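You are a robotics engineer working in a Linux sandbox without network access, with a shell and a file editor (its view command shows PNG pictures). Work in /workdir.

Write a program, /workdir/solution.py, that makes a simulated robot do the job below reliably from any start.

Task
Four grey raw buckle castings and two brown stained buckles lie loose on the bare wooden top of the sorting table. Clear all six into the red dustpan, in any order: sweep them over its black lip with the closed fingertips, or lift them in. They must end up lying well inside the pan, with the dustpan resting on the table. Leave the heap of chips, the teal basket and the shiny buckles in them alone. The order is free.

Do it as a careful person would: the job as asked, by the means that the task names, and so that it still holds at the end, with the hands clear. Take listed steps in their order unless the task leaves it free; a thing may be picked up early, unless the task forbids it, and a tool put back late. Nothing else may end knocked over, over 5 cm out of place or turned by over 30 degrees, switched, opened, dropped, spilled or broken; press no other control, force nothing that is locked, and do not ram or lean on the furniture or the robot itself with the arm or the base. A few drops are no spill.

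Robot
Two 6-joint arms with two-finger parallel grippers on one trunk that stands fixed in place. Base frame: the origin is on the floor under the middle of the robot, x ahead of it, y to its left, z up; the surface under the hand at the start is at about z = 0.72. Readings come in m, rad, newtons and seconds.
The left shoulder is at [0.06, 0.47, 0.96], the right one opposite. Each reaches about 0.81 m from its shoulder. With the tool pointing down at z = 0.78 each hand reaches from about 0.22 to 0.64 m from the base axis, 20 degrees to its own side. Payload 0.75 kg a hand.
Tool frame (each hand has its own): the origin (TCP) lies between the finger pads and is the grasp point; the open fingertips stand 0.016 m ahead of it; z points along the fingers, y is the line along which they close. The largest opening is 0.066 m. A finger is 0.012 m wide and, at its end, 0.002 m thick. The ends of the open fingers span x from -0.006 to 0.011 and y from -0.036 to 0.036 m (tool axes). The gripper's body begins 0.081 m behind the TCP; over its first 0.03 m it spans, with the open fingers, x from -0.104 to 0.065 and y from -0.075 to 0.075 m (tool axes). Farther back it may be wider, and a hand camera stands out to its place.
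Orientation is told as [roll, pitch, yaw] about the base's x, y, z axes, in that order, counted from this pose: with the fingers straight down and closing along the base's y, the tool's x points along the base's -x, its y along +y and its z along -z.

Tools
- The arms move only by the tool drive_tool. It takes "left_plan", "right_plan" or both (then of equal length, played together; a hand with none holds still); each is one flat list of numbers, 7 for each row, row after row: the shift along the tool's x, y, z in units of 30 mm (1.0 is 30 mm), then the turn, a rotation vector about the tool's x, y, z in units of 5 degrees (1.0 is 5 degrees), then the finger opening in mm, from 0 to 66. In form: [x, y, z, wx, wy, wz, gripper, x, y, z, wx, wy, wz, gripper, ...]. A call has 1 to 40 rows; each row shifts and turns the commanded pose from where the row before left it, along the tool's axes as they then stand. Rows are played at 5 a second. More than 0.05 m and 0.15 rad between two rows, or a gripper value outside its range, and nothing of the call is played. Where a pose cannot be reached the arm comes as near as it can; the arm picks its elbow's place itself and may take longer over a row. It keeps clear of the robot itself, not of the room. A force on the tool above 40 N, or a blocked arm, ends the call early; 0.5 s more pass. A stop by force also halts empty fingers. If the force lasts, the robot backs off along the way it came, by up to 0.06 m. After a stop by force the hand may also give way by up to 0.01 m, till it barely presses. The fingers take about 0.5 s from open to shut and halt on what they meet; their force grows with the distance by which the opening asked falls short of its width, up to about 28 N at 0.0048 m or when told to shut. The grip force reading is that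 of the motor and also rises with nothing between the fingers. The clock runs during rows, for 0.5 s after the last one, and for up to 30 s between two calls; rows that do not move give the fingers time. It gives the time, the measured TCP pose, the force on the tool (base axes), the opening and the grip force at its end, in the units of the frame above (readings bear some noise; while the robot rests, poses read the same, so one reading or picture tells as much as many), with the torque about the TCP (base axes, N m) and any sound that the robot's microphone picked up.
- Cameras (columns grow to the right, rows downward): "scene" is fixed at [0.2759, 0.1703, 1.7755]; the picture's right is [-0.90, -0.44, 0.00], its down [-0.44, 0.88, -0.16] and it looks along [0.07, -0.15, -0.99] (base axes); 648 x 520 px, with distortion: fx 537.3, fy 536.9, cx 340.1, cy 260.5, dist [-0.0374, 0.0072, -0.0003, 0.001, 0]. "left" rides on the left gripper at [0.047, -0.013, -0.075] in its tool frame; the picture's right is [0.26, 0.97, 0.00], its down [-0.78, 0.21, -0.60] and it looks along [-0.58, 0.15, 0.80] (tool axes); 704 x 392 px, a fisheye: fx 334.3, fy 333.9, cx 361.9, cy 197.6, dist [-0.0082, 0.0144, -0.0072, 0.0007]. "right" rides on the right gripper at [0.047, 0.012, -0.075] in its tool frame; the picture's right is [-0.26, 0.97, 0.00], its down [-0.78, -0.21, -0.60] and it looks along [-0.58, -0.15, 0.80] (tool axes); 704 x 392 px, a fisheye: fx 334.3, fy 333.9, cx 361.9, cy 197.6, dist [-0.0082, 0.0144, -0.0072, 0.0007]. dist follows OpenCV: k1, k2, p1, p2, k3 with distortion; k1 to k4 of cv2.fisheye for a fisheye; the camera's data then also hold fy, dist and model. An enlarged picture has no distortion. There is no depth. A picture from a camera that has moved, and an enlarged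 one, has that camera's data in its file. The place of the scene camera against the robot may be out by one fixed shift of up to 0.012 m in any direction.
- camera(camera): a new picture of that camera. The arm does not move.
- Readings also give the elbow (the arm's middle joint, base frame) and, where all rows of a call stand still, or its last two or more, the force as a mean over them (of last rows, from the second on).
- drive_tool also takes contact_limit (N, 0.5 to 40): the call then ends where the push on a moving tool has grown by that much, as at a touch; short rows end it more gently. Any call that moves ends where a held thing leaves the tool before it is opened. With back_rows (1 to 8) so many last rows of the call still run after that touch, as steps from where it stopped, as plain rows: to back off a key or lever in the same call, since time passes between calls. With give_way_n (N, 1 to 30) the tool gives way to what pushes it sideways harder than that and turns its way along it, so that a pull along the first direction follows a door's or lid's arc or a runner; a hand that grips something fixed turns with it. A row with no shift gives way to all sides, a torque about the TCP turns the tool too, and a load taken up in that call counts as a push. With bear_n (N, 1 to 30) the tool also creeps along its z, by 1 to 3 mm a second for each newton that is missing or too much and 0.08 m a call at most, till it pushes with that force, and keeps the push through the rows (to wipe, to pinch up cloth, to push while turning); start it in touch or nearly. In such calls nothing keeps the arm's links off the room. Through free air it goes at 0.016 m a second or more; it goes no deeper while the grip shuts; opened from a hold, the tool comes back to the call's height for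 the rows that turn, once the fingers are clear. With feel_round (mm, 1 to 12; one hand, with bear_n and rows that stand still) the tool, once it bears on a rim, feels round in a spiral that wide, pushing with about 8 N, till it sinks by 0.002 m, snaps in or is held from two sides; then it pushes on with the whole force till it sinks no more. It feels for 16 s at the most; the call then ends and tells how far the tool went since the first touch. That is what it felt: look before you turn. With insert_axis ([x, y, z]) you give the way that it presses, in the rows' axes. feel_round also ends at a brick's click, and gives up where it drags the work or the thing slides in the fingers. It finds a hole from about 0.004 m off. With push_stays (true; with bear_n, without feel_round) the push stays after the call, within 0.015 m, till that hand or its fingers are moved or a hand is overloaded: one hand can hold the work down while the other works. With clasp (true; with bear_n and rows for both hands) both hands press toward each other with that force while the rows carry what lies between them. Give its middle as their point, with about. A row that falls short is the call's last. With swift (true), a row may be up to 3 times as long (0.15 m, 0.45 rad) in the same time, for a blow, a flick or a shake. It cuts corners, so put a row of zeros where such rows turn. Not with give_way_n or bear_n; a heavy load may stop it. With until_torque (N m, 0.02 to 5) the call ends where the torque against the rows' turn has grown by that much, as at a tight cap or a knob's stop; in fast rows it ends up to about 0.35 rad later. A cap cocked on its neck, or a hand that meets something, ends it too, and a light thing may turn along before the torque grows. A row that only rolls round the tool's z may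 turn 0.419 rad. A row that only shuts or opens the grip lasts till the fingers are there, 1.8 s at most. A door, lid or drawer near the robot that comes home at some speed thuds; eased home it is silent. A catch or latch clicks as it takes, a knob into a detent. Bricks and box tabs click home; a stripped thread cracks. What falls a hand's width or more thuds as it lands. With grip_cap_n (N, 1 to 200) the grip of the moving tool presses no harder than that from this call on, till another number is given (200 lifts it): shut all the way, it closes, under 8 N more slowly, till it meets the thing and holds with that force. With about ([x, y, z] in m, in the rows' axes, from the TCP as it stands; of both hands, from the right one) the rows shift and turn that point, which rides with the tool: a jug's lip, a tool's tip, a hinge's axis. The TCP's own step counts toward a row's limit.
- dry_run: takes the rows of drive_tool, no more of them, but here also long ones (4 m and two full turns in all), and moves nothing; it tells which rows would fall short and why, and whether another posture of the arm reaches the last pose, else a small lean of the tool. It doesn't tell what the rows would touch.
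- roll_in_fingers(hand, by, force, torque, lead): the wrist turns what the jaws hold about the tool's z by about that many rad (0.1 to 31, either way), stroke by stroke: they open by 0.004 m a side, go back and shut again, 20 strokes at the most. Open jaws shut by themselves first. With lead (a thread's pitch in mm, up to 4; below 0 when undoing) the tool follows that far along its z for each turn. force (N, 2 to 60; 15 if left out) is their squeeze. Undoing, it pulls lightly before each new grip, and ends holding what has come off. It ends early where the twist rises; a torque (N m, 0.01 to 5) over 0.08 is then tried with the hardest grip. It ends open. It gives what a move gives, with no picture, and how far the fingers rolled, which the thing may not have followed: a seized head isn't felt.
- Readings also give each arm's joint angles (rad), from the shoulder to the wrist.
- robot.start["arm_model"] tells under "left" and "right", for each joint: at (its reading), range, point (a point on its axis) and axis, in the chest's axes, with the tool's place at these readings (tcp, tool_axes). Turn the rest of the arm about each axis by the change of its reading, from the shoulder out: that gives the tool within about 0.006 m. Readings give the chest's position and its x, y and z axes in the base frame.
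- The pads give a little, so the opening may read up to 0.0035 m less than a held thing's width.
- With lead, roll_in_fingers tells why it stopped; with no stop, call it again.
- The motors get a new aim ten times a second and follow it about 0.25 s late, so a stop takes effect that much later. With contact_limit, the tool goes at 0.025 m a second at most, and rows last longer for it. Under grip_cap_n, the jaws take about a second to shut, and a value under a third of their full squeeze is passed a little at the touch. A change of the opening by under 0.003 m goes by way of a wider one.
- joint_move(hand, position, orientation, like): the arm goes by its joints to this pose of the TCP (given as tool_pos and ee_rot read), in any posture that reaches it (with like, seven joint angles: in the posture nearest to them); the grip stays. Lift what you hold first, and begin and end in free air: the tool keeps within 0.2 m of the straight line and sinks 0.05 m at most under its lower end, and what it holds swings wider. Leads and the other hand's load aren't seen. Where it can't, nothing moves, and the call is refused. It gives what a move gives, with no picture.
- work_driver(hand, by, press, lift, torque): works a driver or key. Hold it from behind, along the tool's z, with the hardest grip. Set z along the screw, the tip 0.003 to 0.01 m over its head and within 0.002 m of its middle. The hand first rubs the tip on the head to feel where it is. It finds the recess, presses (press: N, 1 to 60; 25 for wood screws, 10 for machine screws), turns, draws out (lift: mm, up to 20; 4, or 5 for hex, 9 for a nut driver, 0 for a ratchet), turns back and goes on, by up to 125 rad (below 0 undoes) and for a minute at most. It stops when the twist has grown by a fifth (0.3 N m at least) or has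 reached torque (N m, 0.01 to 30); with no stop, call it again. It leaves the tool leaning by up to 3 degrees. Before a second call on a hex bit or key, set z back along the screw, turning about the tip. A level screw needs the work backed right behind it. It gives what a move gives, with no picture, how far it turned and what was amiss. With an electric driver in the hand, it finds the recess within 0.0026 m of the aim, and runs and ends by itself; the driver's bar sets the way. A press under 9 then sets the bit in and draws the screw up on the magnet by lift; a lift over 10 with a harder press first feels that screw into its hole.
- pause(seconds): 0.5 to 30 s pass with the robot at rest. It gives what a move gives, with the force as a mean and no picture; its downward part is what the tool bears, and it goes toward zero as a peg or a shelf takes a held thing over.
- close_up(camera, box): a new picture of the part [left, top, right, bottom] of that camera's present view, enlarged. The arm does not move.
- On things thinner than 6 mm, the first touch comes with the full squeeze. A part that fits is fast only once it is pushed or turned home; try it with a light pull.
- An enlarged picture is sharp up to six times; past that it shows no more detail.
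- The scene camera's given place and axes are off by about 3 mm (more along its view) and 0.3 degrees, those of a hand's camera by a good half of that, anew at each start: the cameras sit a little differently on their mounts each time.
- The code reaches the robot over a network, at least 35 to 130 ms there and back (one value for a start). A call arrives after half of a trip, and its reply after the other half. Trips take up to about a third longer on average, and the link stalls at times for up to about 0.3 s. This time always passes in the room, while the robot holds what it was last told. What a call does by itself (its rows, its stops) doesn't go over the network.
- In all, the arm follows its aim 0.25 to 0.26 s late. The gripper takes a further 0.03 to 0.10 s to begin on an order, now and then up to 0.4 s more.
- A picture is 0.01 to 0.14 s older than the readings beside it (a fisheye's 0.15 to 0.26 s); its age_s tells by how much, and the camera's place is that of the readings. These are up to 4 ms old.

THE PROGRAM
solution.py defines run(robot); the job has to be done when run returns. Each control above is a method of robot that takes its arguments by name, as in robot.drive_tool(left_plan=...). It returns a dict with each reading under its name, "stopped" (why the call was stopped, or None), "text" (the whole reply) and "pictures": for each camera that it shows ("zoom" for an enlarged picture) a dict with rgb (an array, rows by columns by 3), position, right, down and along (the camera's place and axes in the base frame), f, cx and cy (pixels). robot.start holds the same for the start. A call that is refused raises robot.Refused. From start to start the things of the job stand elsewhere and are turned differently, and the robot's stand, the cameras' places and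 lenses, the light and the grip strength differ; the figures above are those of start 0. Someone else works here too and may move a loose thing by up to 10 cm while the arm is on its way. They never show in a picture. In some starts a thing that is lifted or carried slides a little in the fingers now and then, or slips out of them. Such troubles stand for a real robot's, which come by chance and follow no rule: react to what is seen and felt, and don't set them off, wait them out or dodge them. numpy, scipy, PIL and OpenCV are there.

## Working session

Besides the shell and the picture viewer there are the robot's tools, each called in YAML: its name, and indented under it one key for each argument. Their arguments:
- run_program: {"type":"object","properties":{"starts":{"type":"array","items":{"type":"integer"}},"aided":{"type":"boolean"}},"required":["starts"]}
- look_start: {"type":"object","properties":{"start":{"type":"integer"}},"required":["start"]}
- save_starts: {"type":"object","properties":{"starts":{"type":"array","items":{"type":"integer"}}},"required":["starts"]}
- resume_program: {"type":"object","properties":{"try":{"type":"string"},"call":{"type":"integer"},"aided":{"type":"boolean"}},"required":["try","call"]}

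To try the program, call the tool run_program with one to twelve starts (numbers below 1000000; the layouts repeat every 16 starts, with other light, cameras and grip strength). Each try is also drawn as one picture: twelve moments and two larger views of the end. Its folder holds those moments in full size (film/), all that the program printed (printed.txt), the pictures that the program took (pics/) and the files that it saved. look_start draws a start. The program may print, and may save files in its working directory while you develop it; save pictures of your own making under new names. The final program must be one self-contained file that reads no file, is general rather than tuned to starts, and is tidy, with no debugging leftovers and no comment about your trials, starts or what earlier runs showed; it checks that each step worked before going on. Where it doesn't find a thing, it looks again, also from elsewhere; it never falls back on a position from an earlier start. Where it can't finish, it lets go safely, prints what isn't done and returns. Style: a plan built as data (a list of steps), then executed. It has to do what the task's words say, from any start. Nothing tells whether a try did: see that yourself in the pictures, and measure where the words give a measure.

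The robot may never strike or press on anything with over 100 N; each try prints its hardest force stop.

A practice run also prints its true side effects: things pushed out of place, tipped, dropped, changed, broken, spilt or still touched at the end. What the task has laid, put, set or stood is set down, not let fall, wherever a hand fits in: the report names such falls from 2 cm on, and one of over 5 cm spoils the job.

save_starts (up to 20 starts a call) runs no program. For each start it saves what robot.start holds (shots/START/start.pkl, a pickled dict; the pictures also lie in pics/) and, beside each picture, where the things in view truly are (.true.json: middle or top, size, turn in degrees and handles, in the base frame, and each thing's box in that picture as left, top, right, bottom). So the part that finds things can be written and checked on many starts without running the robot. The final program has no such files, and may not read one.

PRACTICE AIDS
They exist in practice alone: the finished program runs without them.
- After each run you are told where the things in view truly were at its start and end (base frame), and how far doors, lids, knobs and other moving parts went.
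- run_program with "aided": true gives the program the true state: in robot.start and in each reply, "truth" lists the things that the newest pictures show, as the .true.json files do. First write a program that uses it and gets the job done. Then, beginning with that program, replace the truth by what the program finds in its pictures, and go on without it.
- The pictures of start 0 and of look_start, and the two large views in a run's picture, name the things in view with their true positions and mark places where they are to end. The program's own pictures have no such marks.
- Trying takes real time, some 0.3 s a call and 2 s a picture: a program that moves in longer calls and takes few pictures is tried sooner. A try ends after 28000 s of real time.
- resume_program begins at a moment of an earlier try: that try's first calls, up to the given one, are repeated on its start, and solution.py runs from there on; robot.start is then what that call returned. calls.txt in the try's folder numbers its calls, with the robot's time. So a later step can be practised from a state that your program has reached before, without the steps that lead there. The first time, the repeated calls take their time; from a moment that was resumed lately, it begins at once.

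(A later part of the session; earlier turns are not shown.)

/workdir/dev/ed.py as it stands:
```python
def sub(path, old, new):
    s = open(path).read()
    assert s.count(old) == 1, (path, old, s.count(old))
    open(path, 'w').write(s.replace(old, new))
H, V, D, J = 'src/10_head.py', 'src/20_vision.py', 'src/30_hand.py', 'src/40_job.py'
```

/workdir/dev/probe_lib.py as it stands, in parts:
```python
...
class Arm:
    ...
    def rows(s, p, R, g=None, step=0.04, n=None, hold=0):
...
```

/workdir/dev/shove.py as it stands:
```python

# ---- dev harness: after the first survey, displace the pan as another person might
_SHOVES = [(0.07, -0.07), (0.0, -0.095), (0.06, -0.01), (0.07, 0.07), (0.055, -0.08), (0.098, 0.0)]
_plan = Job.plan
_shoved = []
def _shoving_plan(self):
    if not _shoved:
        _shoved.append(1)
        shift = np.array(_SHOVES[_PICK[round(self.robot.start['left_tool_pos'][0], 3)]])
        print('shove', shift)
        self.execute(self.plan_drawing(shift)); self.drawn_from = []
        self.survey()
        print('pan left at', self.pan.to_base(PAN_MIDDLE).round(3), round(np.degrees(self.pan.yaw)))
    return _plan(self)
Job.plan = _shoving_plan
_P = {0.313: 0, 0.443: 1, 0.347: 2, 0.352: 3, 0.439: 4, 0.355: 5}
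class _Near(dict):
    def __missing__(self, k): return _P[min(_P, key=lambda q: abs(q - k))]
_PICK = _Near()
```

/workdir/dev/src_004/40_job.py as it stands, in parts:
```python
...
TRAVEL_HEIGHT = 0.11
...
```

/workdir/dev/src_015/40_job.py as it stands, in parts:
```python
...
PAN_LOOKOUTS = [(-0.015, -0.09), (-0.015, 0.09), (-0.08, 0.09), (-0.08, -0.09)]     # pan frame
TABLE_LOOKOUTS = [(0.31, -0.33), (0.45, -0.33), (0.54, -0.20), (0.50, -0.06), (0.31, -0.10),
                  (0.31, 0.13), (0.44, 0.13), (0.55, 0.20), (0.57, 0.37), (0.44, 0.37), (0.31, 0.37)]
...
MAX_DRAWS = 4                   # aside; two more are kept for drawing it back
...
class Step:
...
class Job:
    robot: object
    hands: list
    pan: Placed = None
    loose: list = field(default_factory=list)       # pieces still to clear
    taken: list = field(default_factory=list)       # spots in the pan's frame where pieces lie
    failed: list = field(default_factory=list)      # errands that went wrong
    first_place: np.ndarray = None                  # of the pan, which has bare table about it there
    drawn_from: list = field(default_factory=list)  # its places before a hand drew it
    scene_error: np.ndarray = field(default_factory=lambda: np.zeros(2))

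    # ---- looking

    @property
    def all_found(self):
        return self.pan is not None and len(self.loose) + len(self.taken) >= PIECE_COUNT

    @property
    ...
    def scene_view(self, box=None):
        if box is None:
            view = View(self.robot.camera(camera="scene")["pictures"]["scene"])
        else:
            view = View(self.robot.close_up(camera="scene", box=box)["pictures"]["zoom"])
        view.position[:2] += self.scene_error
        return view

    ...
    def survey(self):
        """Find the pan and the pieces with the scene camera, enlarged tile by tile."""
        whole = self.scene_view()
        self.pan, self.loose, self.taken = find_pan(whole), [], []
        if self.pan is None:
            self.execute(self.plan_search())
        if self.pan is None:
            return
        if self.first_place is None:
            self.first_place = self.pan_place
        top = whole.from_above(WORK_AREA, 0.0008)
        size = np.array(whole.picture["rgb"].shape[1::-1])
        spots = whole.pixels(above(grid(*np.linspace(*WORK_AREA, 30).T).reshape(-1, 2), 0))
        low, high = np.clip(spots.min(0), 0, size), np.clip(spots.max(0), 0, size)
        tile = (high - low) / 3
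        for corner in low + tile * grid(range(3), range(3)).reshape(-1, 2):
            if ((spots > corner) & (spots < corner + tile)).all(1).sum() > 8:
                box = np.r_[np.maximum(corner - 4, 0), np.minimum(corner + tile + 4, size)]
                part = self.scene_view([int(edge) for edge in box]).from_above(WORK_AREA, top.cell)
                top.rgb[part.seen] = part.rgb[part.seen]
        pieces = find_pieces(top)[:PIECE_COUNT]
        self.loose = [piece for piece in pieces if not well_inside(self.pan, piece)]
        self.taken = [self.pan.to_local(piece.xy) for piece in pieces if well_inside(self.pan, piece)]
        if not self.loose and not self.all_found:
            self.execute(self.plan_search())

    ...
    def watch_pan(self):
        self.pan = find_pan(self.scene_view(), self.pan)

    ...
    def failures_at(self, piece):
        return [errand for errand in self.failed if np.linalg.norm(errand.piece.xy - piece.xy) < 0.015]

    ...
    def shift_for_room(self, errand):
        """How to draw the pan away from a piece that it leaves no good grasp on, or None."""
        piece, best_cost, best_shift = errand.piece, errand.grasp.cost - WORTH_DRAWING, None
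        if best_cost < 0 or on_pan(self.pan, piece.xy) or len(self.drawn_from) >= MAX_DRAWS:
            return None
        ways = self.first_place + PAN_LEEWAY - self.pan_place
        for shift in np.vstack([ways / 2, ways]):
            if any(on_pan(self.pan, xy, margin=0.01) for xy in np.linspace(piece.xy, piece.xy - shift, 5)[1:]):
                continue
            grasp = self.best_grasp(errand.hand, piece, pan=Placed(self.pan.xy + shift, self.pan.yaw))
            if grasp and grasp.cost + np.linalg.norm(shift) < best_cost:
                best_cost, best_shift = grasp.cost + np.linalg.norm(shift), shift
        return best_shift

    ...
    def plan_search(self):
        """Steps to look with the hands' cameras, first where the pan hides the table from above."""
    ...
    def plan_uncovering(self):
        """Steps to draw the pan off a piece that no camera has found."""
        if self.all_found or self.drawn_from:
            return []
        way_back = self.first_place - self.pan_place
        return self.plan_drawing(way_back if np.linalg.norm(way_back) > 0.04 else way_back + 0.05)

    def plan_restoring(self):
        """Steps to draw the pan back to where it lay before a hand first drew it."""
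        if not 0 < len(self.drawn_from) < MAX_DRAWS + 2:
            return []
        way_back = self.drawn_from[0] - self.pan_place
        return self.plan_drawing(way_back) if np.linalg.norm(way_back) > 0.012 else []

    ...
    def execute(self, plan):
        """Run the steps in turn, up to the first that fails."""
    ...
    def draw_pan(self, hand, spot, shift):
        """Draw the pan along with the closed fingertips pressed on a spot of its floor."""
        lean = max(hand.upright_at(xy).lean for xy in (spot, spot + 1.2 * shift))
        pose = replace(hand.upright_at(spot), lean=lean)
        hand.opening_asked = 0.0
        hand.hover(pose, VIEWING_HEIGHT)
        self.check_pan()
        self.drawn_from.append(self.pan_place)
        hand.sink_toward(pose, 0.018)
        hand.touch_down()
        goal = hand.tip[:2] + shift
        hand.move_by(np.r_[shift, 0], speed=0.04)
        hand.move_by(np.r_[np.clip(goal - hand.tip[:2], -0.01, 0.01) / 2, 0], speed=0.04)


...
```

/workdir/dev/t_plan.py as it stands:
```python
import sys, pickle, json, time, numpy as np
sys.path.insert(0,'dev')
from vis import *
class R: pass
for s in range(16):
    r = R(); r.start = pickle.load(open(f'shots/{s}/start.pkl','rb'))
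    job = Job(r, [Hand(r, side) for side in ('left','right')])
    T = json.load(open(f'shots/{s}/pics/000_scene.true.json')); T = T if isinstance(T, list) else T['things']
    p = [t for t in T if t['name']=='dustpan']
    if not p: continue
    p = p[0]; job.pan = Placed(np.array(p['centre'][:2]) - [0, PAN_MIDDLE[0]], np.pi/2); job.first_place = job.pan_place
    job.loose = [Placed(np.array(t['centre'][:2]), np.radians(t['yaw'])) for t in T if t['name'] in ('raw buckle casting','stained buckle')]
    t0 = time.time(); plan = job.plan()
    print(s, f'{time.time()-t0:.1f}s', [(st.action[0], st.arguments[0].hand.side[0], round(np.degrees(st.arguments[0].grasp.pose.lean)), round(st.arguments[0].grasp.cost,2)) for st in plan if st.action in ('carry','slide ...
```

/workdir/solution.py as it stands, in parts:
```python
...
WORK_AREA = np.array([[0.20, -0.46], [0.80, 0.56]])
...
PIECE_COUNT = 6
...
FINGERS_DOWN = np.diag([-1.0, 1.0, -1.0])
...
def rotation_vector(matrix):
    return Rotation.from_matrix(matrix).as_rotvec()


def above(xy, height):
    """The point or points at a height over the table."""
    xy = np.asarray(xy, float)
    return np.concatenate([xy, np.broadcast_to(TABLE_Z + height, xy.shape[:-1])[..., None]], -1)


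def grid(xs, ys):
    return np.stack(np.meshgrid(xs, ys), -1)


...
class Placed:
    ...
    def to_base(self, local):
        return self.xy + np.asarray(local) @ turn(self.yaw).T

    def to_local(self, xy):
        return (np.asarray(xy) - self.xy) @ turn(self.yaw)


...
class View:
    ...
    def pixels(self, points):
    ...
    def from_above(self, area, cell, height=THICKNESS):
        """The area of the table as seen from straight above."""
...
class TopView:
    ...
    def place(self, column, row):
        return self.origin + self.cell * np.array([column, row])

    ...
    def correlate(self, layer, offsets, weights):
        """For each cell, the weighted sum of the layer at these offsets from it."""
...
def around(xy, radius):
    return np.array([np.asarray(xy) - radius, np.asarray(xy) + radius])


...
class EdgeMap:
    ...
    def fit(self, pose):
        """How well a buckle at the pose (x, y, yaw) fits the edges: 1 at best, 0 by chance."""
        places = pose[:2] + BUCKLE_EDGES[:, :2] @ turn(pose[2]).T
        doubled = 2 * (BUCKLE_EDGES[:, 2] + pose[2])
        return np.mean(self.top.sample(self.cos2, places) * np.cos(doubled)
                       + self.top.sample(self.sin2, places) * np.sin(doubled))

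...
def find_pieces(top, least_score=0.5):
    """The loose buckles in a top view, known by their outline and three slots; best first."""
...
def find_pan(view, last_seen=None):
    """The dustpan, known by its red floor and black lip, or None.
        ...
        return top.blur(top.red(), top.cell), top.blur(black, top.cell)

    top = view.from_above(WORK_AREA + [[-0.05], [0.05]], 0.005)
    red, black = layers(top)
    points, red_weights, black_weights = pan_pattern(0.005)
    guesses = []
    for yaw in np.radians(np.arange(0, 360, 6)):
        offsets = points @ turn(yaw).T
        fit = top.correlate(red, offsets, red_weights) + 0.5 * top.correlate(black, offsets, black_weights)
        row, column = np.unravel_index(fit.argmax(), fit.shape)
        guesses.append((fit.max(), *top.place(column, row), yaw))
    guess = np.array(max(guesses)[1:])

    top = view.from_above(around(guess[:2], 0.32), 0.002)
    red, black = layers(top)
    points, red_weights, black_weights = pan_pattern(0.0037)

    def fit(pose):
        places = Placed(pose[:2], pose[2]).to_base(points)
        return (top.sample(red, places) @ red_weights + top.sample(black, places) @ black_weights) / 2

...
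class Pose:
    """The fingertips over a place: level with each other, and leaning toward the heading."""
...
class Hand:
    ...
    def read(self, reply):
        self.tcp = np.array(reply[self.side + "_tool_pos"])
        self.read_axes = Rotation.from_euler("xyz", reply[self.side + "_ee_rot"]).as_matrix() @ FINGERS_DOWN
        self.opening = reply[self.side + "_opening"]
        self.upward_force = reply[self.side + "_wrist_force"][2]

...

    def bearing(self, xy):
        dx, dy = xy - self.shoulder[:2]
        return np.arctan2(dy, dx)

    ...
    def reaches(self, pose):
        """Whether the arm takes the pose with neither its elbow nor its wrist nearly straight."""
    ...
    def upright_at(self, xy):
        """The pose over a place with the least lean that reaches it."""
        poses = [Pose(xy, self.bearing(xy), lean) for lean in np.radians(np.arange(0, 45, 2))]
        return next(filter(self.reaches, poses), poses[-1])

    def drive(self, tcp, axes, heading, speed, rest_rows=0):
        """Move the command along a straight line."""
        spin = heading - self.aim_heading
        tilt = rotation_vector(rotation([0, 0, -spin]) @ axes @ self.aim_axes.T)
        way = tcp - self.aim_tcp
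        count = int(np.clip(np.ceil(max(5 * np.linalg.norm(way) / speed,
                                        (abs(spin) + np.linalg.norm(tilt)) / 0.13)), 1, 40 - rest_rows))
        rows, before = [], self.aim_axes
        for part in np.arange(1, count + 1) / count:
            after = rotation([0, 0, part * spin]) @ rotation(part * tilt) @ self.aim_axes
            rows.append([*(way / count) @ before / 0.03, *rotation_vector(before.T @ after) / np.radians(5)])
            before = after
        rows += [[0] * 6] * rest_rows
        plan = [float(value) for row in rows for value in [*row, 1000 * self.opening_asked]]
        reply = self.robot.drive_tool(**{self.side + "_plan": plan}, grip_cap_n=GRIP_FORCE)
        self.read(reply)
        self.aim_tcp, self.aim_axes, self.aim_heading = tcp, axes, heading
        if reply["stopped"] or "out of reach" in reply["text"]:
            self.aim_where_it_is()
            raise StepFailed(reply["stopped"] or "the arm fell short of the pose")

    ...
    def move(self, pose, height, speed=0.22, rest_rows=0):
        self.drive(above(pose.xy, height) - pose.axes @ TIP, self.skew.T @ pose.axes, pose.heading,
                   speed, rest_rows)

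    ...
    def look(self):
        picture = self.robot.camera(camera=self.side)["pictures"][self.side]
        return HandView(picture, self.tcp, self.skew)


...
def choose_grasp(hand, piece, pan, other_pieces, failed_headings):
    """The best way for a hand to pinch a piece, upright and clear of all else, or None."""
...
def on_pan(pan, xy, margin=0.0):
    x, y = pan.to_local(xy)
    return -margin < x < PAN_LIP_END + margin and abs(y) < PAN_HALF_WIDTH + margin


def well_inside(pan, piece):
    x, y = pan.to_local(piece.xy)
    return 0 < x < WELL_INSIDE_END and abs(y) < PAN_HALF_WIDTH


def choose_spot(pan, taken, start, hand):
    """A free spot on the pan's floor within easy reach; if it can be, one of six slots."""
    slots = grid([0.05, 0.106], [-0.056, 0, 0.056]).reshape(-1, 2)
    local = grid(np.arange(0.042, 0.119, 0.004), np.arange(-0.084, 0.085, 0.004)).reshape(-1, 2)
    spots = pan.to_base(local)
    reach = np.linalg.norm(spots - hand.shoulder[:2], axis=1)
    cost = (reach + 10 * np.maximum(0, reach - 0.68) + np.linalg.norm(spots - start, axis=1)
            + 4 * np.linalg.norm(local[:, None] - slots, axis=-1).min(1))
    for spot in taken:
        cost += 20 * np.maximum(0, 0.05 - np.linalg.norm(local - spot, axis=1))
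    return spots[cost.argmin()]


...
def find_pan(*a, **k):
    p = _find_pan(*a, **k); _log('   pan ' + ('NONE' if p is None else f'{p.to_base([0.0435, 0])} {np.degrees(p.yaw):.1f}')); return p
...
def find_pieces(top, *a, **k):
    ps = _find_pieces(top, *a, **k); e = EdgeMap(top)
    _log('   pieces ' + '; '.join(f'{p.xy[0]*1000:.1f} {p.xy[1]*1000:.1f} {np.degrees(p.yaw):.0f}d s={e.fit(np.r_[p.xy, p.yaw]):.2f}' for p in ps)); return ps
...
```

```bash
cd /workdir && python3 - <<'E'
import sys; sys.path.insert(0,'dev')
from ed import *
sub(J, '''    drawn_from: list = field(default_factory=list)  # its places before a hand drew it
''', '''    drawn_from: np.ndarray = None                   # its place before a draw that is yet to be measured
    draws: list = field(default_factory=list)       # how far the hands have drawn it, each time
''')
sub(J, '''            self.first_place = self.pan_place
''', '''            self.first_place = self.pan_place
        if self.drawn_from is not None:
            self.draws.append(self.pan_place - self.drawn_from)
            self.drawn_from = None
''')
sub(J, 'len(self.drawn_from) >= MAX_DRAWS', 'len(self.draws) >= MAX_DRAWS')
sub(J, 'if self.all_found or self.drawn_from:', 'if self.all_found or self.draws:')
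sub(J, '''        """Steps to draw the pan back to where it lay before a hand first drew it."""
        if not 0 < len(self.drawn_from) < MAX_DRAWS + 2:
            return []
        way_back = self.drawn_from[0] - self.pan_place
''', '''        """Steps to draw the pan back by as much as the hands have drawn it aside."""
        if not 0 < len(self.draws) < MAX_DRAWS + 2:
            return []
        way_back = -sum(self.draws)
''')
sub(J, 'self.drawn_from.append(self.pan_place)', 'self.drawn_from = self.pan_place')
E
sed -i 's/self.drawn_from = \[\]/self.drawn_from = None/' dev/shove.py; ./build.sh; awk 'length > 105 {print FILENAME": "FNR": "length}' src/*.py; sed -n '1,275p' src/40_job.py
```

```text
src/20_vision.py: 228: 107
src/30_hand.py: 52: 108
src/30_hand.py: 120: 109
src/40_job.py: 127: 109
src/40_job.py: 166: 106
src/40_job.py: 172: 110
src/40_job.py: 198: 111
src/40_job.py: 213: 107
src/40_job.py: 219: 118
src/40_job.py: 269: 111
# ------------------------------------------------------------------------------------- the job

PARKING = {"left": np.array([0.25, 0.64]), "right": np.array([0.25, -0.64])}
PAN_LOOKOUTS = [(-0.015, -0.09), (-0.015, 0.09), (-0.08, 0.09), (-0.08, -0.09)]     # pan frame
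TABLE_LOOKOUTS = [(0.31, -0.33), (0.45, -0.33), (0.54, -0.20), (0.50, -0.06), (0.31, -0.10),
                  (0.31, 0.13), (0.44, 0.13), (0.55, 0.20), (0.57, 0.37), (0.44, 0.37), (0.31, 0.37)]
FIRM_LEAN = np.radians(9)       # with more lean only the fingers' corners hold a piece
WORTH_DRAWING = 0.45            # by so much a grasp's cost must fall for the pan to be drawn aside
PAN_LEEWAY = grid([0, 0.03, 0.06], [-0.03, 0, 0.03, 0.06]).reshape(-1, 2)       # bare table about it
MAX_DRAWS = 4                   # aside; two more are kept for drawing it back
MAX_FAILURES = 6                # with one piece at one place
MAX_PLANS = 24


@dataclass
class Errand:
    """One piece and the hand that deals with it, with what the steps learn on the way."""
    hand: Hand
    piece: Placed
    grasp: Grasp
    width: float = 0.0          # of the piece, as pinched
    ground: float = 0.0         # the height that the fingertips read on the table
    low_at: np.ndarray = None   # where the hand was last low with the piece

    @property
    def has_turned(self):
        return abs(self.hand.opening - self.width) > 0.003


@dataclass
class Step:
    action: str
    arguments: tuple


def with_parking(tasks):
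    """Join (hand, steps) tasks into one plan, in which a hand leaves before the other comes."""
    plan = []
    for (hand, steps), (next_hand, _) in zip(tasks, tasks[1:] + [(None, [])]):
        plan += steps
        if next_hand is not hand:
            plan.append(Step("park", (hand,)))
    return plan


@dataclass
class Job:
    robot: object
    hands: list
    pan: Placed = None
    loose: list = field(default_factory=list)       # pieces still to clear
    taken: list = field(default_factory=list)       # spots in the pan's frame where pieces lie
    failed: list = field(default_factory=list)      # errands that went wrong
    first_place: np.ndarray = None                  # of the pan, which has bare table about it there
    drawn_from: np.ndarray = None                   # its place before a draw that is yet to be measured
    draws: list = field(default_factory=list)       # how far the hands have drawn it, each time
    scene_error: np.ndarray = field(default_factory=lambda: np.zeros(2))

    # ---- looking

    @property
    def all_found(self):
        return self.pan is not None and len(self.loose) + len(self.taken) >= PIECE_COUNT

    @property
    def pan_place(self):
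        """The pan's middle in the scene camera's own terms, which no correction changes."""
        return self.pan.to_base(PAN_MIDDLE) - self.scene_error

    @property
    def pieces(self):
        return self.loose + [Placed(self.pan.to_base(spot), 0.0) for spot in self.taken]

    def scene_view(self, box=None):
        if box is None:
            view = View(self.robot.camera(camera="scene")["pictures"]["scene"])
        else:
            view = View(self.robot.close_up(camera="scene", box=box)["pictures"]["zoom"])
        view.position[:2] += self.scene_error
        return view

    def correct_scene(self, shift):
        """A hand has found a piece so far from where the scene camera shows it: shift all alike."""
        if np.linalg.norm(self.scene_error + shift) < 0.022:
            self.scene_error = self.scene_error + shift
            for thing in [self.pan, *self.loose]:
                thing.xy = thing.xy + shift

    def survey(self):
        """Find the pan and the pieces with the scene camera, enlarged tile by tile."""
        whole = self.scene_view()
        self.pan, self.loose, self.taken = find_pan(whole), [], []
        if self.pan is None:
            self.execute(self.plan_search())
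        if self.pan is None:
            return
        if self.first_place is None:
            self.first_place = self.pan_place
        if self.drawn_from is not None:
            self.draws.append(self.pan_place - self.drawn_from)
            self.drawn_from = None
        top = whole.from_above(WORK_AREA, 0.0008)
        size = np.array(whole.picture["rgb"].shape[1::-1])
        spots = whole.pixels(above(grid(*np.linspace(*WORK_AREA, 30).T).reshape(-1, 2), 0))
        low, high = np.clip(spots.min(0), 0, size), np.clip(spots.max(0), 0, size)
        tile = (high - low) / 3
        for corner in low + tile * grid(range(3), range(3)).reshape(-1, 2):
            if ((spots > corner) & (spots < corner + tile)).all(1).sum() > 8:
                box = np.r_[np.maximum(corner - 4, 0), np.minimum(corner + tile + 4, size)]
                part = self.scene_view([int(edge) for edge in box]).from_above(WORK_AREA, top.cell)
                top.rgb[part.seen] = part.rgb[part.seen]
        pieces = find_pieces(top)[:PIECE_COUNT]
        self.loose = [piece for piece in pieces if not well_inside(self.pan, piece)]
        self.taken = [self.pan.to_local(piece.xy) for piece in pieces if well_inside(self.pan, piece)]
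        if not self.loose and not self.all_found:
            self.execute(self.plan_search())

    def look_out(self, hand, pose):
        """Search a part of the table with a hand's camera, for the pan or for missing pieces."""
        if self.all_found:
            return
        hand.move(pose, TRAVEL_HEIGHT + 0.01, rest_rows=2)
        view = hand.look()
        self.pan = self.pan or find_pan(view)
        if self.pan is None:
            return
        for piece in find_pieces(view.from_above(around(pose.xy + 0.05 * pose.forward, 0.16), 0.0007), 0.55):
            is_new = all(np.linalg.norm(piece.xy - other.xy) > 0.035 for other in self.pieces)
            if is_new and not well_inside(self.pan, piece):
                self.loose.append(piece)

    def watch_pan(self):
        self.pan = find_pan(self.scene_view(), self.pan)

    def check_pan(self):
        before = self.pan_place
        self.watch_pan()
        if np.linalg.norm(self.pan_place - before) > 0.02:
            raise StepFailed("the pan has been moved")

    def find_again(self, piece, view, within):
        """The piece as a hand's picture shows it."""
        pieces = find_pieces(view.from_above(around(piece.xy, within + 0.03), 0.0005))
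        distances = [np.linalg.norm(other.xy - piece.xy) for other in pieces]
        if min(distances, default=np.inf) > within:
            raise StepFailed("the piece is no longer where it was seen")
        return pieces[np.argmin(distances)]

    def follow_piece(self, errand, seen):
        pose, spin = errand.grasp.pose, wrap(2 * (seen.yaw - errand.piece.yaw)) / 2
        errand.grasp.pose = replace(pose, xy=seen.xy, heading=pose.heading + spin)
        errand.piece.xy, errand.piece.yaw = seen.xy, seen.yaw

    # ---- planning

    def nearest_hand(self, xy):
        return min(self.hands, key=lambda hand: np.linalg.norm(xy - hand.shoulder[:2]))

    def failures_at(self, piece):
        return [errand for errand in self.failed if np.linalg.norm(errand.piece.xy - piece.xy) < 0.015]

    def best_grasp(self, hand, piece, pan=None, placed=None):
        """The best grasp on a piece, or what it would be with the pan or the piece placed otherwise."""
        pan, placed = pan or self.pan, placed or piece
        others = [other for other in self.pieces if other is not piece]
        failed = [errand.grasp.pose.heading for errand in self.failures_at(placed) if errand.hand is hand]
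        return choose_grasp(hand, placed, pan, others, failed)

    def best_errand(self, piece):
        options = [Errand(hand, piece, self.best_grasp(hand, piece)) for hand in self.hands]
        return min((errand for errand in options if errand.grasp), default=None,
                   key=lambda errand: errand.grasp.cost + np.linalg.norm(piece.xy - errand.hand.shoulder[:2]))

    def better_place(self, errand):
        """Where to slide a piece that only a leaning hand can take, or None."""
        piece, pose = errand.piece, errand.grasp.pose
        if pose.lean <= FIRM_LEAN:
            return None
        best_cost, best_place = errand.grasp.cost, None
        for distance in np.arange(0.04, 0.13, 0.02):
            for direction in pose.heading + np.radians([180, 150, 210]):
                moved = Placed(piece.xy + turn(direction) @ [distance, 0], piece.yaw)
                way = np.linspace(piece.xy, moved.xy, 8)[1:]
                if moved.xy[0] < NEAREST_SAFE_X or any(on_pan(self.pan, xy, margin=0.02) for xy in way):
                    continue
                grasp = self.best_grasp(errand.hand, piece, placed=moved)
                if grasp and grasp.cost + distance < best_cost:
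                    best_cost, best_place = grasp.cost + distance, moved.xy
        return best_place

    def shift_for_room(self, errand):
        """How to draw the pan away from a piece that it leaves no good grasp on, or None."""
        piece, best_cost, best_shift = errand.piece, errand.grasp.cost - WORTH_DRAWING, None
        if best_cost < 0 or on_pan(self.pan, piece.xy) or len(self.draws) >= MAX_DRAWS:
            return None
        ways = self.first_place + PAN_LEEWAY - self.pan_place
        for shift in np.vstack([ways / 2, ways]):
            if any(on_pan(self.pan, xy, margin=0.01) for xy in np.linspace(piece.xy, piece.xy - shift, 5)[1:]):
                continue
            grasp = self.best_grasp(errand.hand, piece, pan=Placed(self.pan.xy + shift, self.pan.yaw))
            if grasp and grasp.cost + np.linalg.norm(shift) < best_cost:
                best_cost, best_shift = grasp.cost + np.linalg.norm(shift), shift
        return best_shift

    def plan(self):
        """The steps for what the last survey left to do; none when nothing more can be done."""
        if self.pan is None:
            return []
        return self.plan_clearing() or self.plan_uncovering() or self.plan_restoring()

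    def plan_search(self):
        """Steps to look with the hands' cameras, first where the pan hides the table from above."""
        poses = [Pose(self.pan.to_base(local), self.pan.yaw) for local in PAN_LOOKOUTS] if self.pan else []
        poses += [Pose(np.array(xy)) for xy in TABLE_LOOKOUTS]
        tasks = []
        for pose in poses:
            hand = self.nearest_hand(pose.xy)
            pose.heading = hand.unwound(pose.xy, pose.heading)
            tasks.append((hand, [Step("look_out", (hand, pose if hand.reaches(pose) else hand.upright_at(pose.xy)))]))
        return with_parking(tasks)

    def plan_clearing(self):
        """Steps for the loose pieces, the nearest to the pan first and troublesome ones last.

        A far piece is only slid nearer, and a cramped one waits till no other is left and the pan
        has been drawn aside: a later plan lifts those in.
        """
        errands = [errand for errand in map(self.best_errand, self.loose)
                   if errand and len(self.failures_at(errand.piece)) < MAX_FAILURES]
        errands.sort(key=lambda errand: (len(self.failures_at(errand.piece)),
                                         np.linalg.norm(errand.piece.xy - self.pan.xy)))
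        shifts = [self.shift_for_room(errand) for errand in errands]
        ready = [errand for errand, shift in zip(errands, shifts) if shift is None]
        if errands and not ready:
            return self.plan_drawing(shifts[0])
        return with_parking([(errand.hand, self.plan_errand(errand)) for errand in ready])

    def plan_errand(self, errand):
        place = self.better_place(errand)
        steps = [Step(action, (errand,)) for action in ("approach", "straddle", "pinch")]
        if place is None:
            steps += [Step("carry", (errand,)), Step("set_down", (errand,))]
        else:
            steps.append(Step("slide", (errand, place - errand.piece.xy)))
        return steps + [Step("release", (errand,))]

    def plan_uncovering(self):
        """Steps to draw the pan off a piece that no camera has found."""
        if self.all_found or self.draws:
            return []
        way_back = self.first_place - self.pan_place
        return self.plan_drawing(way_back if np.linalg.norm(way_back) > 0.04 else way_back + 0.05)

    def plan_restoring(self):
        """Steps to draw the pan back by as much as the hands have drawn it aside."""
        if not 0 < len(self.draws) < MAX_DRAWS + 2:
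            return []
        way_back = -sum(self.draws)
        return self.plan_drawing(way_back) if np.linalg.norm(way_back) > 0.012 else []

    def plan_drawing(self, shift):
        spot = choose_pressing_spot(self.pan, self.pieces)
        hand = self.nearest_hand(spot + shift / 2)
        return [Step("draw_pan", (hand, spot, shift)), Step("park", (hand,))]

    def plan_recovery(self, failed_step):
        """Steps that leave both hands empty and out of the way."""
        subject = failed_step.arguments[0]
        steps = [Step(action, (subject,)) for action in ("put_back", "release") if isinstance(subject, Errand)]
        return steps + [Step("park", (hand,)) for hand in self.hands]

    def execute(self, plan):
        """Run the steps in turn, up to the first that fails."""
        for step in plan:
            if not self.attempt(step):
```

```bash
cd /workdir && python3 - <<'E'
import sys; sys.path.insert(0,'dev')
from ed import *
s = open(J).read()
a, b = s.index('    def survey(self):'), s.index('    def watch_pan(self):')
s = s[:a] + '''    def sharp_top_view(self, whole):
        """The work area from above, pieced together from enlarged tiles of the scene picture."""
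        top = whole.from_above(WORK_AREA, 0.0008)
        size = np.array(whole.picture["rgb"].shape[1::-1])
        spots = whole.pixels(above(grid(*np.linspace(*WORK_AREA, 30).T).reshape(-1, 2), 0))
        low, high = np.clip(spots.min(0), 0, size), np.clip(spots.max(0), 0, size)
        tile = (high - low) / 3
        for corner in low + tile * grid(range(3), range(3)).reshape(-1, 2):
            if ((spots > corner) & (spots < corner + tile)).all(1).sum() > 8:
                box = np.r_[np.maximum(corner - 4, 0), np.minimum(corner + tile + 4, size)]
                part = self.scene_view([int(edge) for edge in box]).from_above(WORK_AREA, top.cell)
                top.rgb[part.seen] = part.rgb[part.seen]
        return top

    def survey(self):
        """Find the pan and the pieces; what the scene camera misses, the hands go and look for."""
        whole = self.scene_view()
        self.pan, self.loose, self.taken = find_pan(whole), [], []
        if self.pan is None:
            self.execute(self.plan_search())
        if self.pan is None:
            return
        if self.first_place is None:
            self.first_place = self.pan_place
        if self.drawn_from is not None:
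            self.draws.append(self.pan_place - self.drawn_from)
            self.drawn_from = None
        pieces = find_pieces(self.sharp_top_view(whole))[:PIECE_COUNT]
        self.loose = [piece for piece in pieces if not well_inside(self.pan, piece)]
        self.taken = [self.pan.to_local(piece.xy) for piece in pieces if well_inside(self.pan, piece)]
        if not self.loose and not self.all_found:
            self.execute(self.plan_search())

    def look_out(self, hand, pose):
        """Search a part of the table with a hand's camera, for the pan or for missing pieces."""
        if self.all_found:
            return
        hand.move(pose, TRAVEL_HEIGHT + 0.01, rest_rows=2)
        view = hand.look()
        self.pan = self.pan or find_pan(view)
        if self.pan is None:
            return
        top = view.from_above(around(pose.xy + 0.05 * pose.forward, 0.16), 0.0007)
        for piece in find_pieces(top, least_score=0.55):
            is_new = all(np.linalg.norm(piece.xy - other.xy) > 0.035 for other in self.pieces)
            if is_new and not well_inside(self.pan, piece):
                self.loose.append(piece)

''' + s[b:]
open(J, 'w').write(s)
sub(J, '''        failed = [errand.grasp.pose.heading for errand in self.failures_at(placed) if errand.hand is hand]
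        return choose_grasp(hand, placed, pan, others, failed)
''', '''        failed = [errand for errand in self.failures_at(placed) if errand.hand is hand]
        return choose_grasp(hand, placed, pan, others, [errand.grasp.pose.heading for errand in failed])
''')
sub(J, '''                   key=lambda errand: errand.grasp.cost + np.linalg.norm(piece.xy - errand.hand.shoulder[:2]))
''', '''                   key=lambda errand: errand.grasp.cost + errand.hand.distance_to(piece.xy))
''')
sub(J, 'key=lambda hand: np.linalg.norm(xy - hand.shoulder[:2]))', 'key=lambda hand: hand.distance_to(xy))')
sub(D, '''    def bearing(self, xy):''', '''    def distance_to(self, xy):
        return np.linalg.norm(xy - self.shoulder[:2], axis=-1)

    def bearing(self, xy):''')
sub(D, 'reach = np.linalg.norm(spots - hand.shoulder[:2], axis=1)', 'reach = hand.distance_to(spots)')
sub(J, '''            if any(on_pan(self.pan, xy, margin=0.01) for xy in np.linspace(piece.xy, piece.xy - shift, 5)[1:]):
''', '''            passing = np.linspace(piece.xy, piece.xy - shift, 5)[1:]
            if any(on_pan(self.pan, xy, margin=0.01) for xy in passing):
''')
sub(J, '''        poses = [Pose(self.pan.to_base(local), self.pan.yaw) for local in PAN_LOOKOUTS] if self.pan else []
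        poses += [Pose(np.array(xy)) for xy in TABLE_LOOKOUTS]
''', '''        poses = [Pose(self.pan.to_base(local), self.pan.yaw) for local in PAN_LOOKOUTS if self.pan]
        poses += [Pose(np.array(xy)) for xy in TABLE_LOOKOUTS]
''')
sub(J, '''            tasks.append((hand, [Step("look_out", (hand, pose if hand.reaches(pose) else hand.upright_at(pose.xy)))]))
''', '''            if not hand.reaches(pose):
                pose = hand.upright_at(pose.xy)
            tasks.append((hand, [Step("look_out", (hand, pose))]))
''')
sub(J, '''        steps = [Step(action, (subject,)) for action in ("put_back", "release") if isinstance(subject, Errand)]
        return steps + [Step("park", (hand,)) for hand in self.hands]
''', '''        letting_go = ("put_back", "release") if isinstance(subject, Errand) else ()
        return ([Step(action, (subject,)) for action in letting_go]
                + [Step("park", (hand,)) for hand in self.hands])
''')
sub(D, '''        self.read_axes = Rotation.from_euler("xyz", reply[self.side + "_ee_rot"]).as_matrix() @ FINGERS_DOWN
''', '''        attitude = Rotation.from_euler("xyz", reply[self.side + "_ee_rot"])
        self.read_axes = attitude.as_matrix() @ FINGERS_DOWN
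''')
sub(D, '''            rows.append([*(way / count) @ before / 0.03, *rotation_vector(before.T @ after) / np.radians(5)])
''', '''            rows.append([*(way / count) @ before / 0.03,
                         *rotation_vector(before.T @ after) / np.radians(5)])
''')
sub(V, '''        fit = top.correlate(red, offsets, red_weights) + 0.5 * top.correlate(black, offsets, black_weights)
        row, column = np.unravel_index(fit.argmax(), fit.shape)
        guesses.append((fit.max(), *top.place(column, row), yaw))
''', '''        fits = (top.correlate(red, offsets, red_weights)
                + 0.5 * top.correlate(black, offsets, black_weights))
        row, column = np.unravel_index(fits.argmax(), fits.shape)
        guesses.append((fits.max(), *top.place(column, row), yaw))
''')
E
./build.sh; awk 'length > 105 {print FILENAME": "FNR": "length}' solution.py; python3 -m pyflakes solution.py 2>&1 | head; python3 dev/t_plan.py | head -2 | cut -c1-200; sed -n '/def execute/,$p' src/40_job.py
```

```text
python3.13: No module named pyflakes
0 0.3s [('c', 'r', 0, np.float64(0.07)), ('c', 'r', 0, np.float64(0.09)), ('c', 'l', 0, np.float64(0.07)), ('s', 'l', 20, np.float64(0.42)), ('s', 'l', 20, np.float64(0.45)), ('c', 'l', 0, np.float64(
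1 0.2s [('c', 'r', 0, np.float64(0.06)), ('c', 'r', 0, np.float64(0.08)), ('c', 'l', 0, np.float64(0.07)), ('c', 'l', 0, np.float64(0.04)), ('s', 'l', 20, np.float64(0.36)), ('c', 'l', 0, np.float64(0
    def execute(self, plan):
        """Run the steps in turn, up to the first that fails."""
        for step in plan:
            if not self.attempt(step):
                self.failed += [subject for subject in step.arguments if isinstance(subject, Errand)]
                for remedy in self.plan_recovery(step):
                    if not self.attempt(remedy):
                        self.attempt(remedy)
                return

    def attempt(self, step):
        try:
            getattr(self, step.action)(*step.arguments)
        except (StepFailed, self.robot.Refused) as failure:
            print(f"{step.action}: {failure}")
            return False
        return True

    # ---- the steps

    def park(self, hand):
        if np.linalg.norm(hand.tip - above(PARKING[hand.side], PARKING_HEIGHT)) < 0.06:
            return
        hand.rise_to(TRAVEL_HEIGHT)
        hand.opening_asked = FULL_OPENING
        hand.move(Pose(PARKING[hand.side]), PARKING_HEIGHT)
        hand.settle(PARKING[hand.side], PARKING_HEIGHT)

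    def approach(self, errand):
        """Look at the piece from two places: that tells where it lies and how the hand truly stands."""
        hand, piece = errand.hand, errand.piece
        errand.grasp.pose = replace(errand.grasp.pose, xy=piece.xy)
        pose = errand.grasp.pose.viewpoint
        inward = np.sign(pose.sideways @ (hand.shoulder[:2] - pose.xy)) or 1
        hand.opening_asked = FULL_OPENING
        hand.hover(pose.shifted(0.035 * inward * pose.sideways), VIEWING_HEIGHT + 0.005)
        first = hand.look()
        hand.move(pose, VIEWING_HEIGHT, speed=0.07, rest_rows=1)
        second = hand.look()
        skew = measure_skew(first, second, around(pose.xy + 0.06 * pose.forward, 0.15), hand.skew)
        if skew is not None:
            hand.skew = skew
        second.correct(hand.skew)
        seen = self.find_again(piece, second, within=0.035)
        self.correct_scene(seen.xy - piece.xy)
        self.follow_piece(errand, seen)
        self.watch_pan()
        grasp = errand.grasp
        if clearance(grasp.pose, grasp.opening, pan_obstacles(self.pan)) < grasp.gap - 0.006:
            raise StepFailed("the pan is in the way")

    def straddle(self, errand):
        """Put the open fingertips on the table on either side of the piece."""
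        hand, grasp = errand.hand, errand.grasp
        hand.opening_asked = grasp.opening
        hand.move(grasp.pose.backed_off(0.04), 0.04, speed=0.08)
        for _ in range(3):
            hand.sink_toward(grasp.pose.backed_off(0.016), 0.026, rest_rows=1)
            self.follow_piece(errand, self.find_again(errand.piece, hand.look(), within=0.015))
            hand.sink_toward(grasp.pose, 0.016)
            hand.sink_toward(grasp.pose, 0.009)
            hand.touch_down()
            hand.ease_off()
            self.follow_piece(errand, self.find_again(errand.piece, hand.look(), within=0.015))
            along, across = (errand.piece.xy - hand.tip[:2]) @ turn(grasp.pose.heading)
            if abs(along) < 0.005 and abs(across) < 0.007:
                return
            hand.rise_to(0.04)
        raise StepFailed("the fingers did not come down beside the piece")

    def pinch(self, errand):
        """Shut the fingers; if one sticks on the table, take more of the push away."""
        hand, widest = errand.hand, errand.grasp.span + 0.002
        errand.ground, errand.low_at = min(hand.height, 0.003), hand.tip[:2]
        self.watch_pan()
        hand.set_opening(0.0)
        if hand.opening > widest:
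            hand.move_up(0.004)
            hand.wait_for_fingers()
        errand.width = hand.opening
        if not 0.024 < errand.width < widest:
            raise StepFailed("the fingers did not close on the piece's sides")

    def check_hold(self, errand):
        if not errand.hand.holds_something or errand.has_turned:
            raise StepFailed("the piece has slipped in the fingers")

    def slide(self, errand, shift):
        """Draw the pinched piece over the table, which keeps it from turning in the fingers."""
        hand = errand.hand
        hand.move_up(errand.ground + hand.RISING_LAG - hand.aim_height)
        hand.move_by(np.r_[shift, 0], speed=0.08)
        errand.low_at = hand.tip[:2]
        self.check_hold(errand)
        self.lower(errand, errand.ground + 0.003)

    def carry(self, errand):
        """Carry the piece over a free spot in the pan, no higher than the way needs."""
        hand = errand.hand
        goal = hand.upright_at(choose_spot(self.pan, self.taken, hand.tip[:2], hand))
        for xy, height in choose_route(self.pan, hand.tip[:2], goal.xy):
            if hand.height < 0.04:
                errand.low_at = hand.tip[:2]
            hand.rise_to(height)
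            self.check_hold(errand)
            pose = replace(hand.upright_at(xy), heading=goal.heading)
            hand.move(pose, height + hand.RISING_LAG, speed=0.12)
            self.check_pan()
        errand.low_at = goal.xy
        self.check_hold(errand)
        self.loose.remove(errand.piece)
        self.taken.append(self.pan.to_local(goal.xy))

    def set_down(self, errand):
        """Lower the piece to the pan's floor, without the push that would drag the pan along."""
        overhang = PIECE_HALF_WIDTH * np.sin(abs(errand.hand.pose.lean))
        self.lower(errand, errand.ground + PAN_FLOOR_HEIGHT + overhang)

    def lower(self, errand, ground):
        hand = errand.hand
        hanging = 2 * PIECE_HALF_LENGTH if errand.has_turned else 0.014
        if hand.height > ground + hanging:
            hand.sink_toward(hand.pose, ground + hanging)
        if hand.feel_down(lowest=ground + 0.004):
            hand.ease_off()

    def release(self, errand):
        """Open a little and rise; a piece that stands on its edge is tipped over first."""
        hand = errand.hand
        if hand.holds_something:
            on_edge = hand.opening < 0.012
            hand.set_opening(hand.opening + 0.010)
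            if on_edge:
                inward = hand.pose.sideways @ (self.pan.to_base([PAN_FLOOR_END / 2, 0]) - hand.tip[:2])
                hand.move_by(np.r_[np.copysign(0.02, inward) * hand.pose.sideways, 0], speed=0.04)
        hand.rise_to(TRAVEL_HEIGHT)

    def put_back(self, errand):
        """Set a piece that is still in the fingers down where the hand was last low."""
        hand = errand.hand
        hand.wait_for_fingers()
        if not hand.holds_something:
            return
        if hand.height > 0.04:
            hand.move_by(np.r_[errand.low_at - hand.tip[:2], 0])
        self.lower(errand, errand.ground)

    def draw_pan(self, hand, spot, shift):
        """Draw the pan along with the closed fingertips pressed on a spot of its floor."""
        lean = max(hand.upright_at(xy).lean for xy in (spot, spot + 1.2 * shift))
        pose = replace(hand.upright_at(spot), lean=lean)
        hand.opening_asked = 0.0
        hand.hover(pose, VIEWING_HEIGHT)
        self.check_pan()
        self.drawn_from = self.pan_place
        hand.sink_toward(pose, 0.018)
        hand.touch_down()
        goal = hand.tip[:2] + shift
        hand.move_by(np.r_[shift, 0], speed=0.04)
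        hand.move_by(np.r_[np.clip(goal - hand.tip[:2], -0.01, 0.01) / 2, 0], speed=0.04)


def run(robot):
    job = Job(robot, [Hand(robot, side) for side in ("left", "right")])
    job.execute([Step("park", (hand,)) for hand in job.hands])
    job.survey()
    for _ in range(MAX_PLANS):
        plan = job.plan()
        if not plan:
            break
        job.execute(plan)
        job.survey()
    if job.pan is None:
        print("Not done: the dustpan was not found.")
    elif len(job.taken) < PIECE_COUNT:
        print(f"Not done: {len(job.taken)} of {PIECE_COUNT} pieces are seen well inside the pan, "
              f"{len(job.loose)} outside it.")
    else:
        print("Done: all six pieces lie well inside the dustpan.")
```

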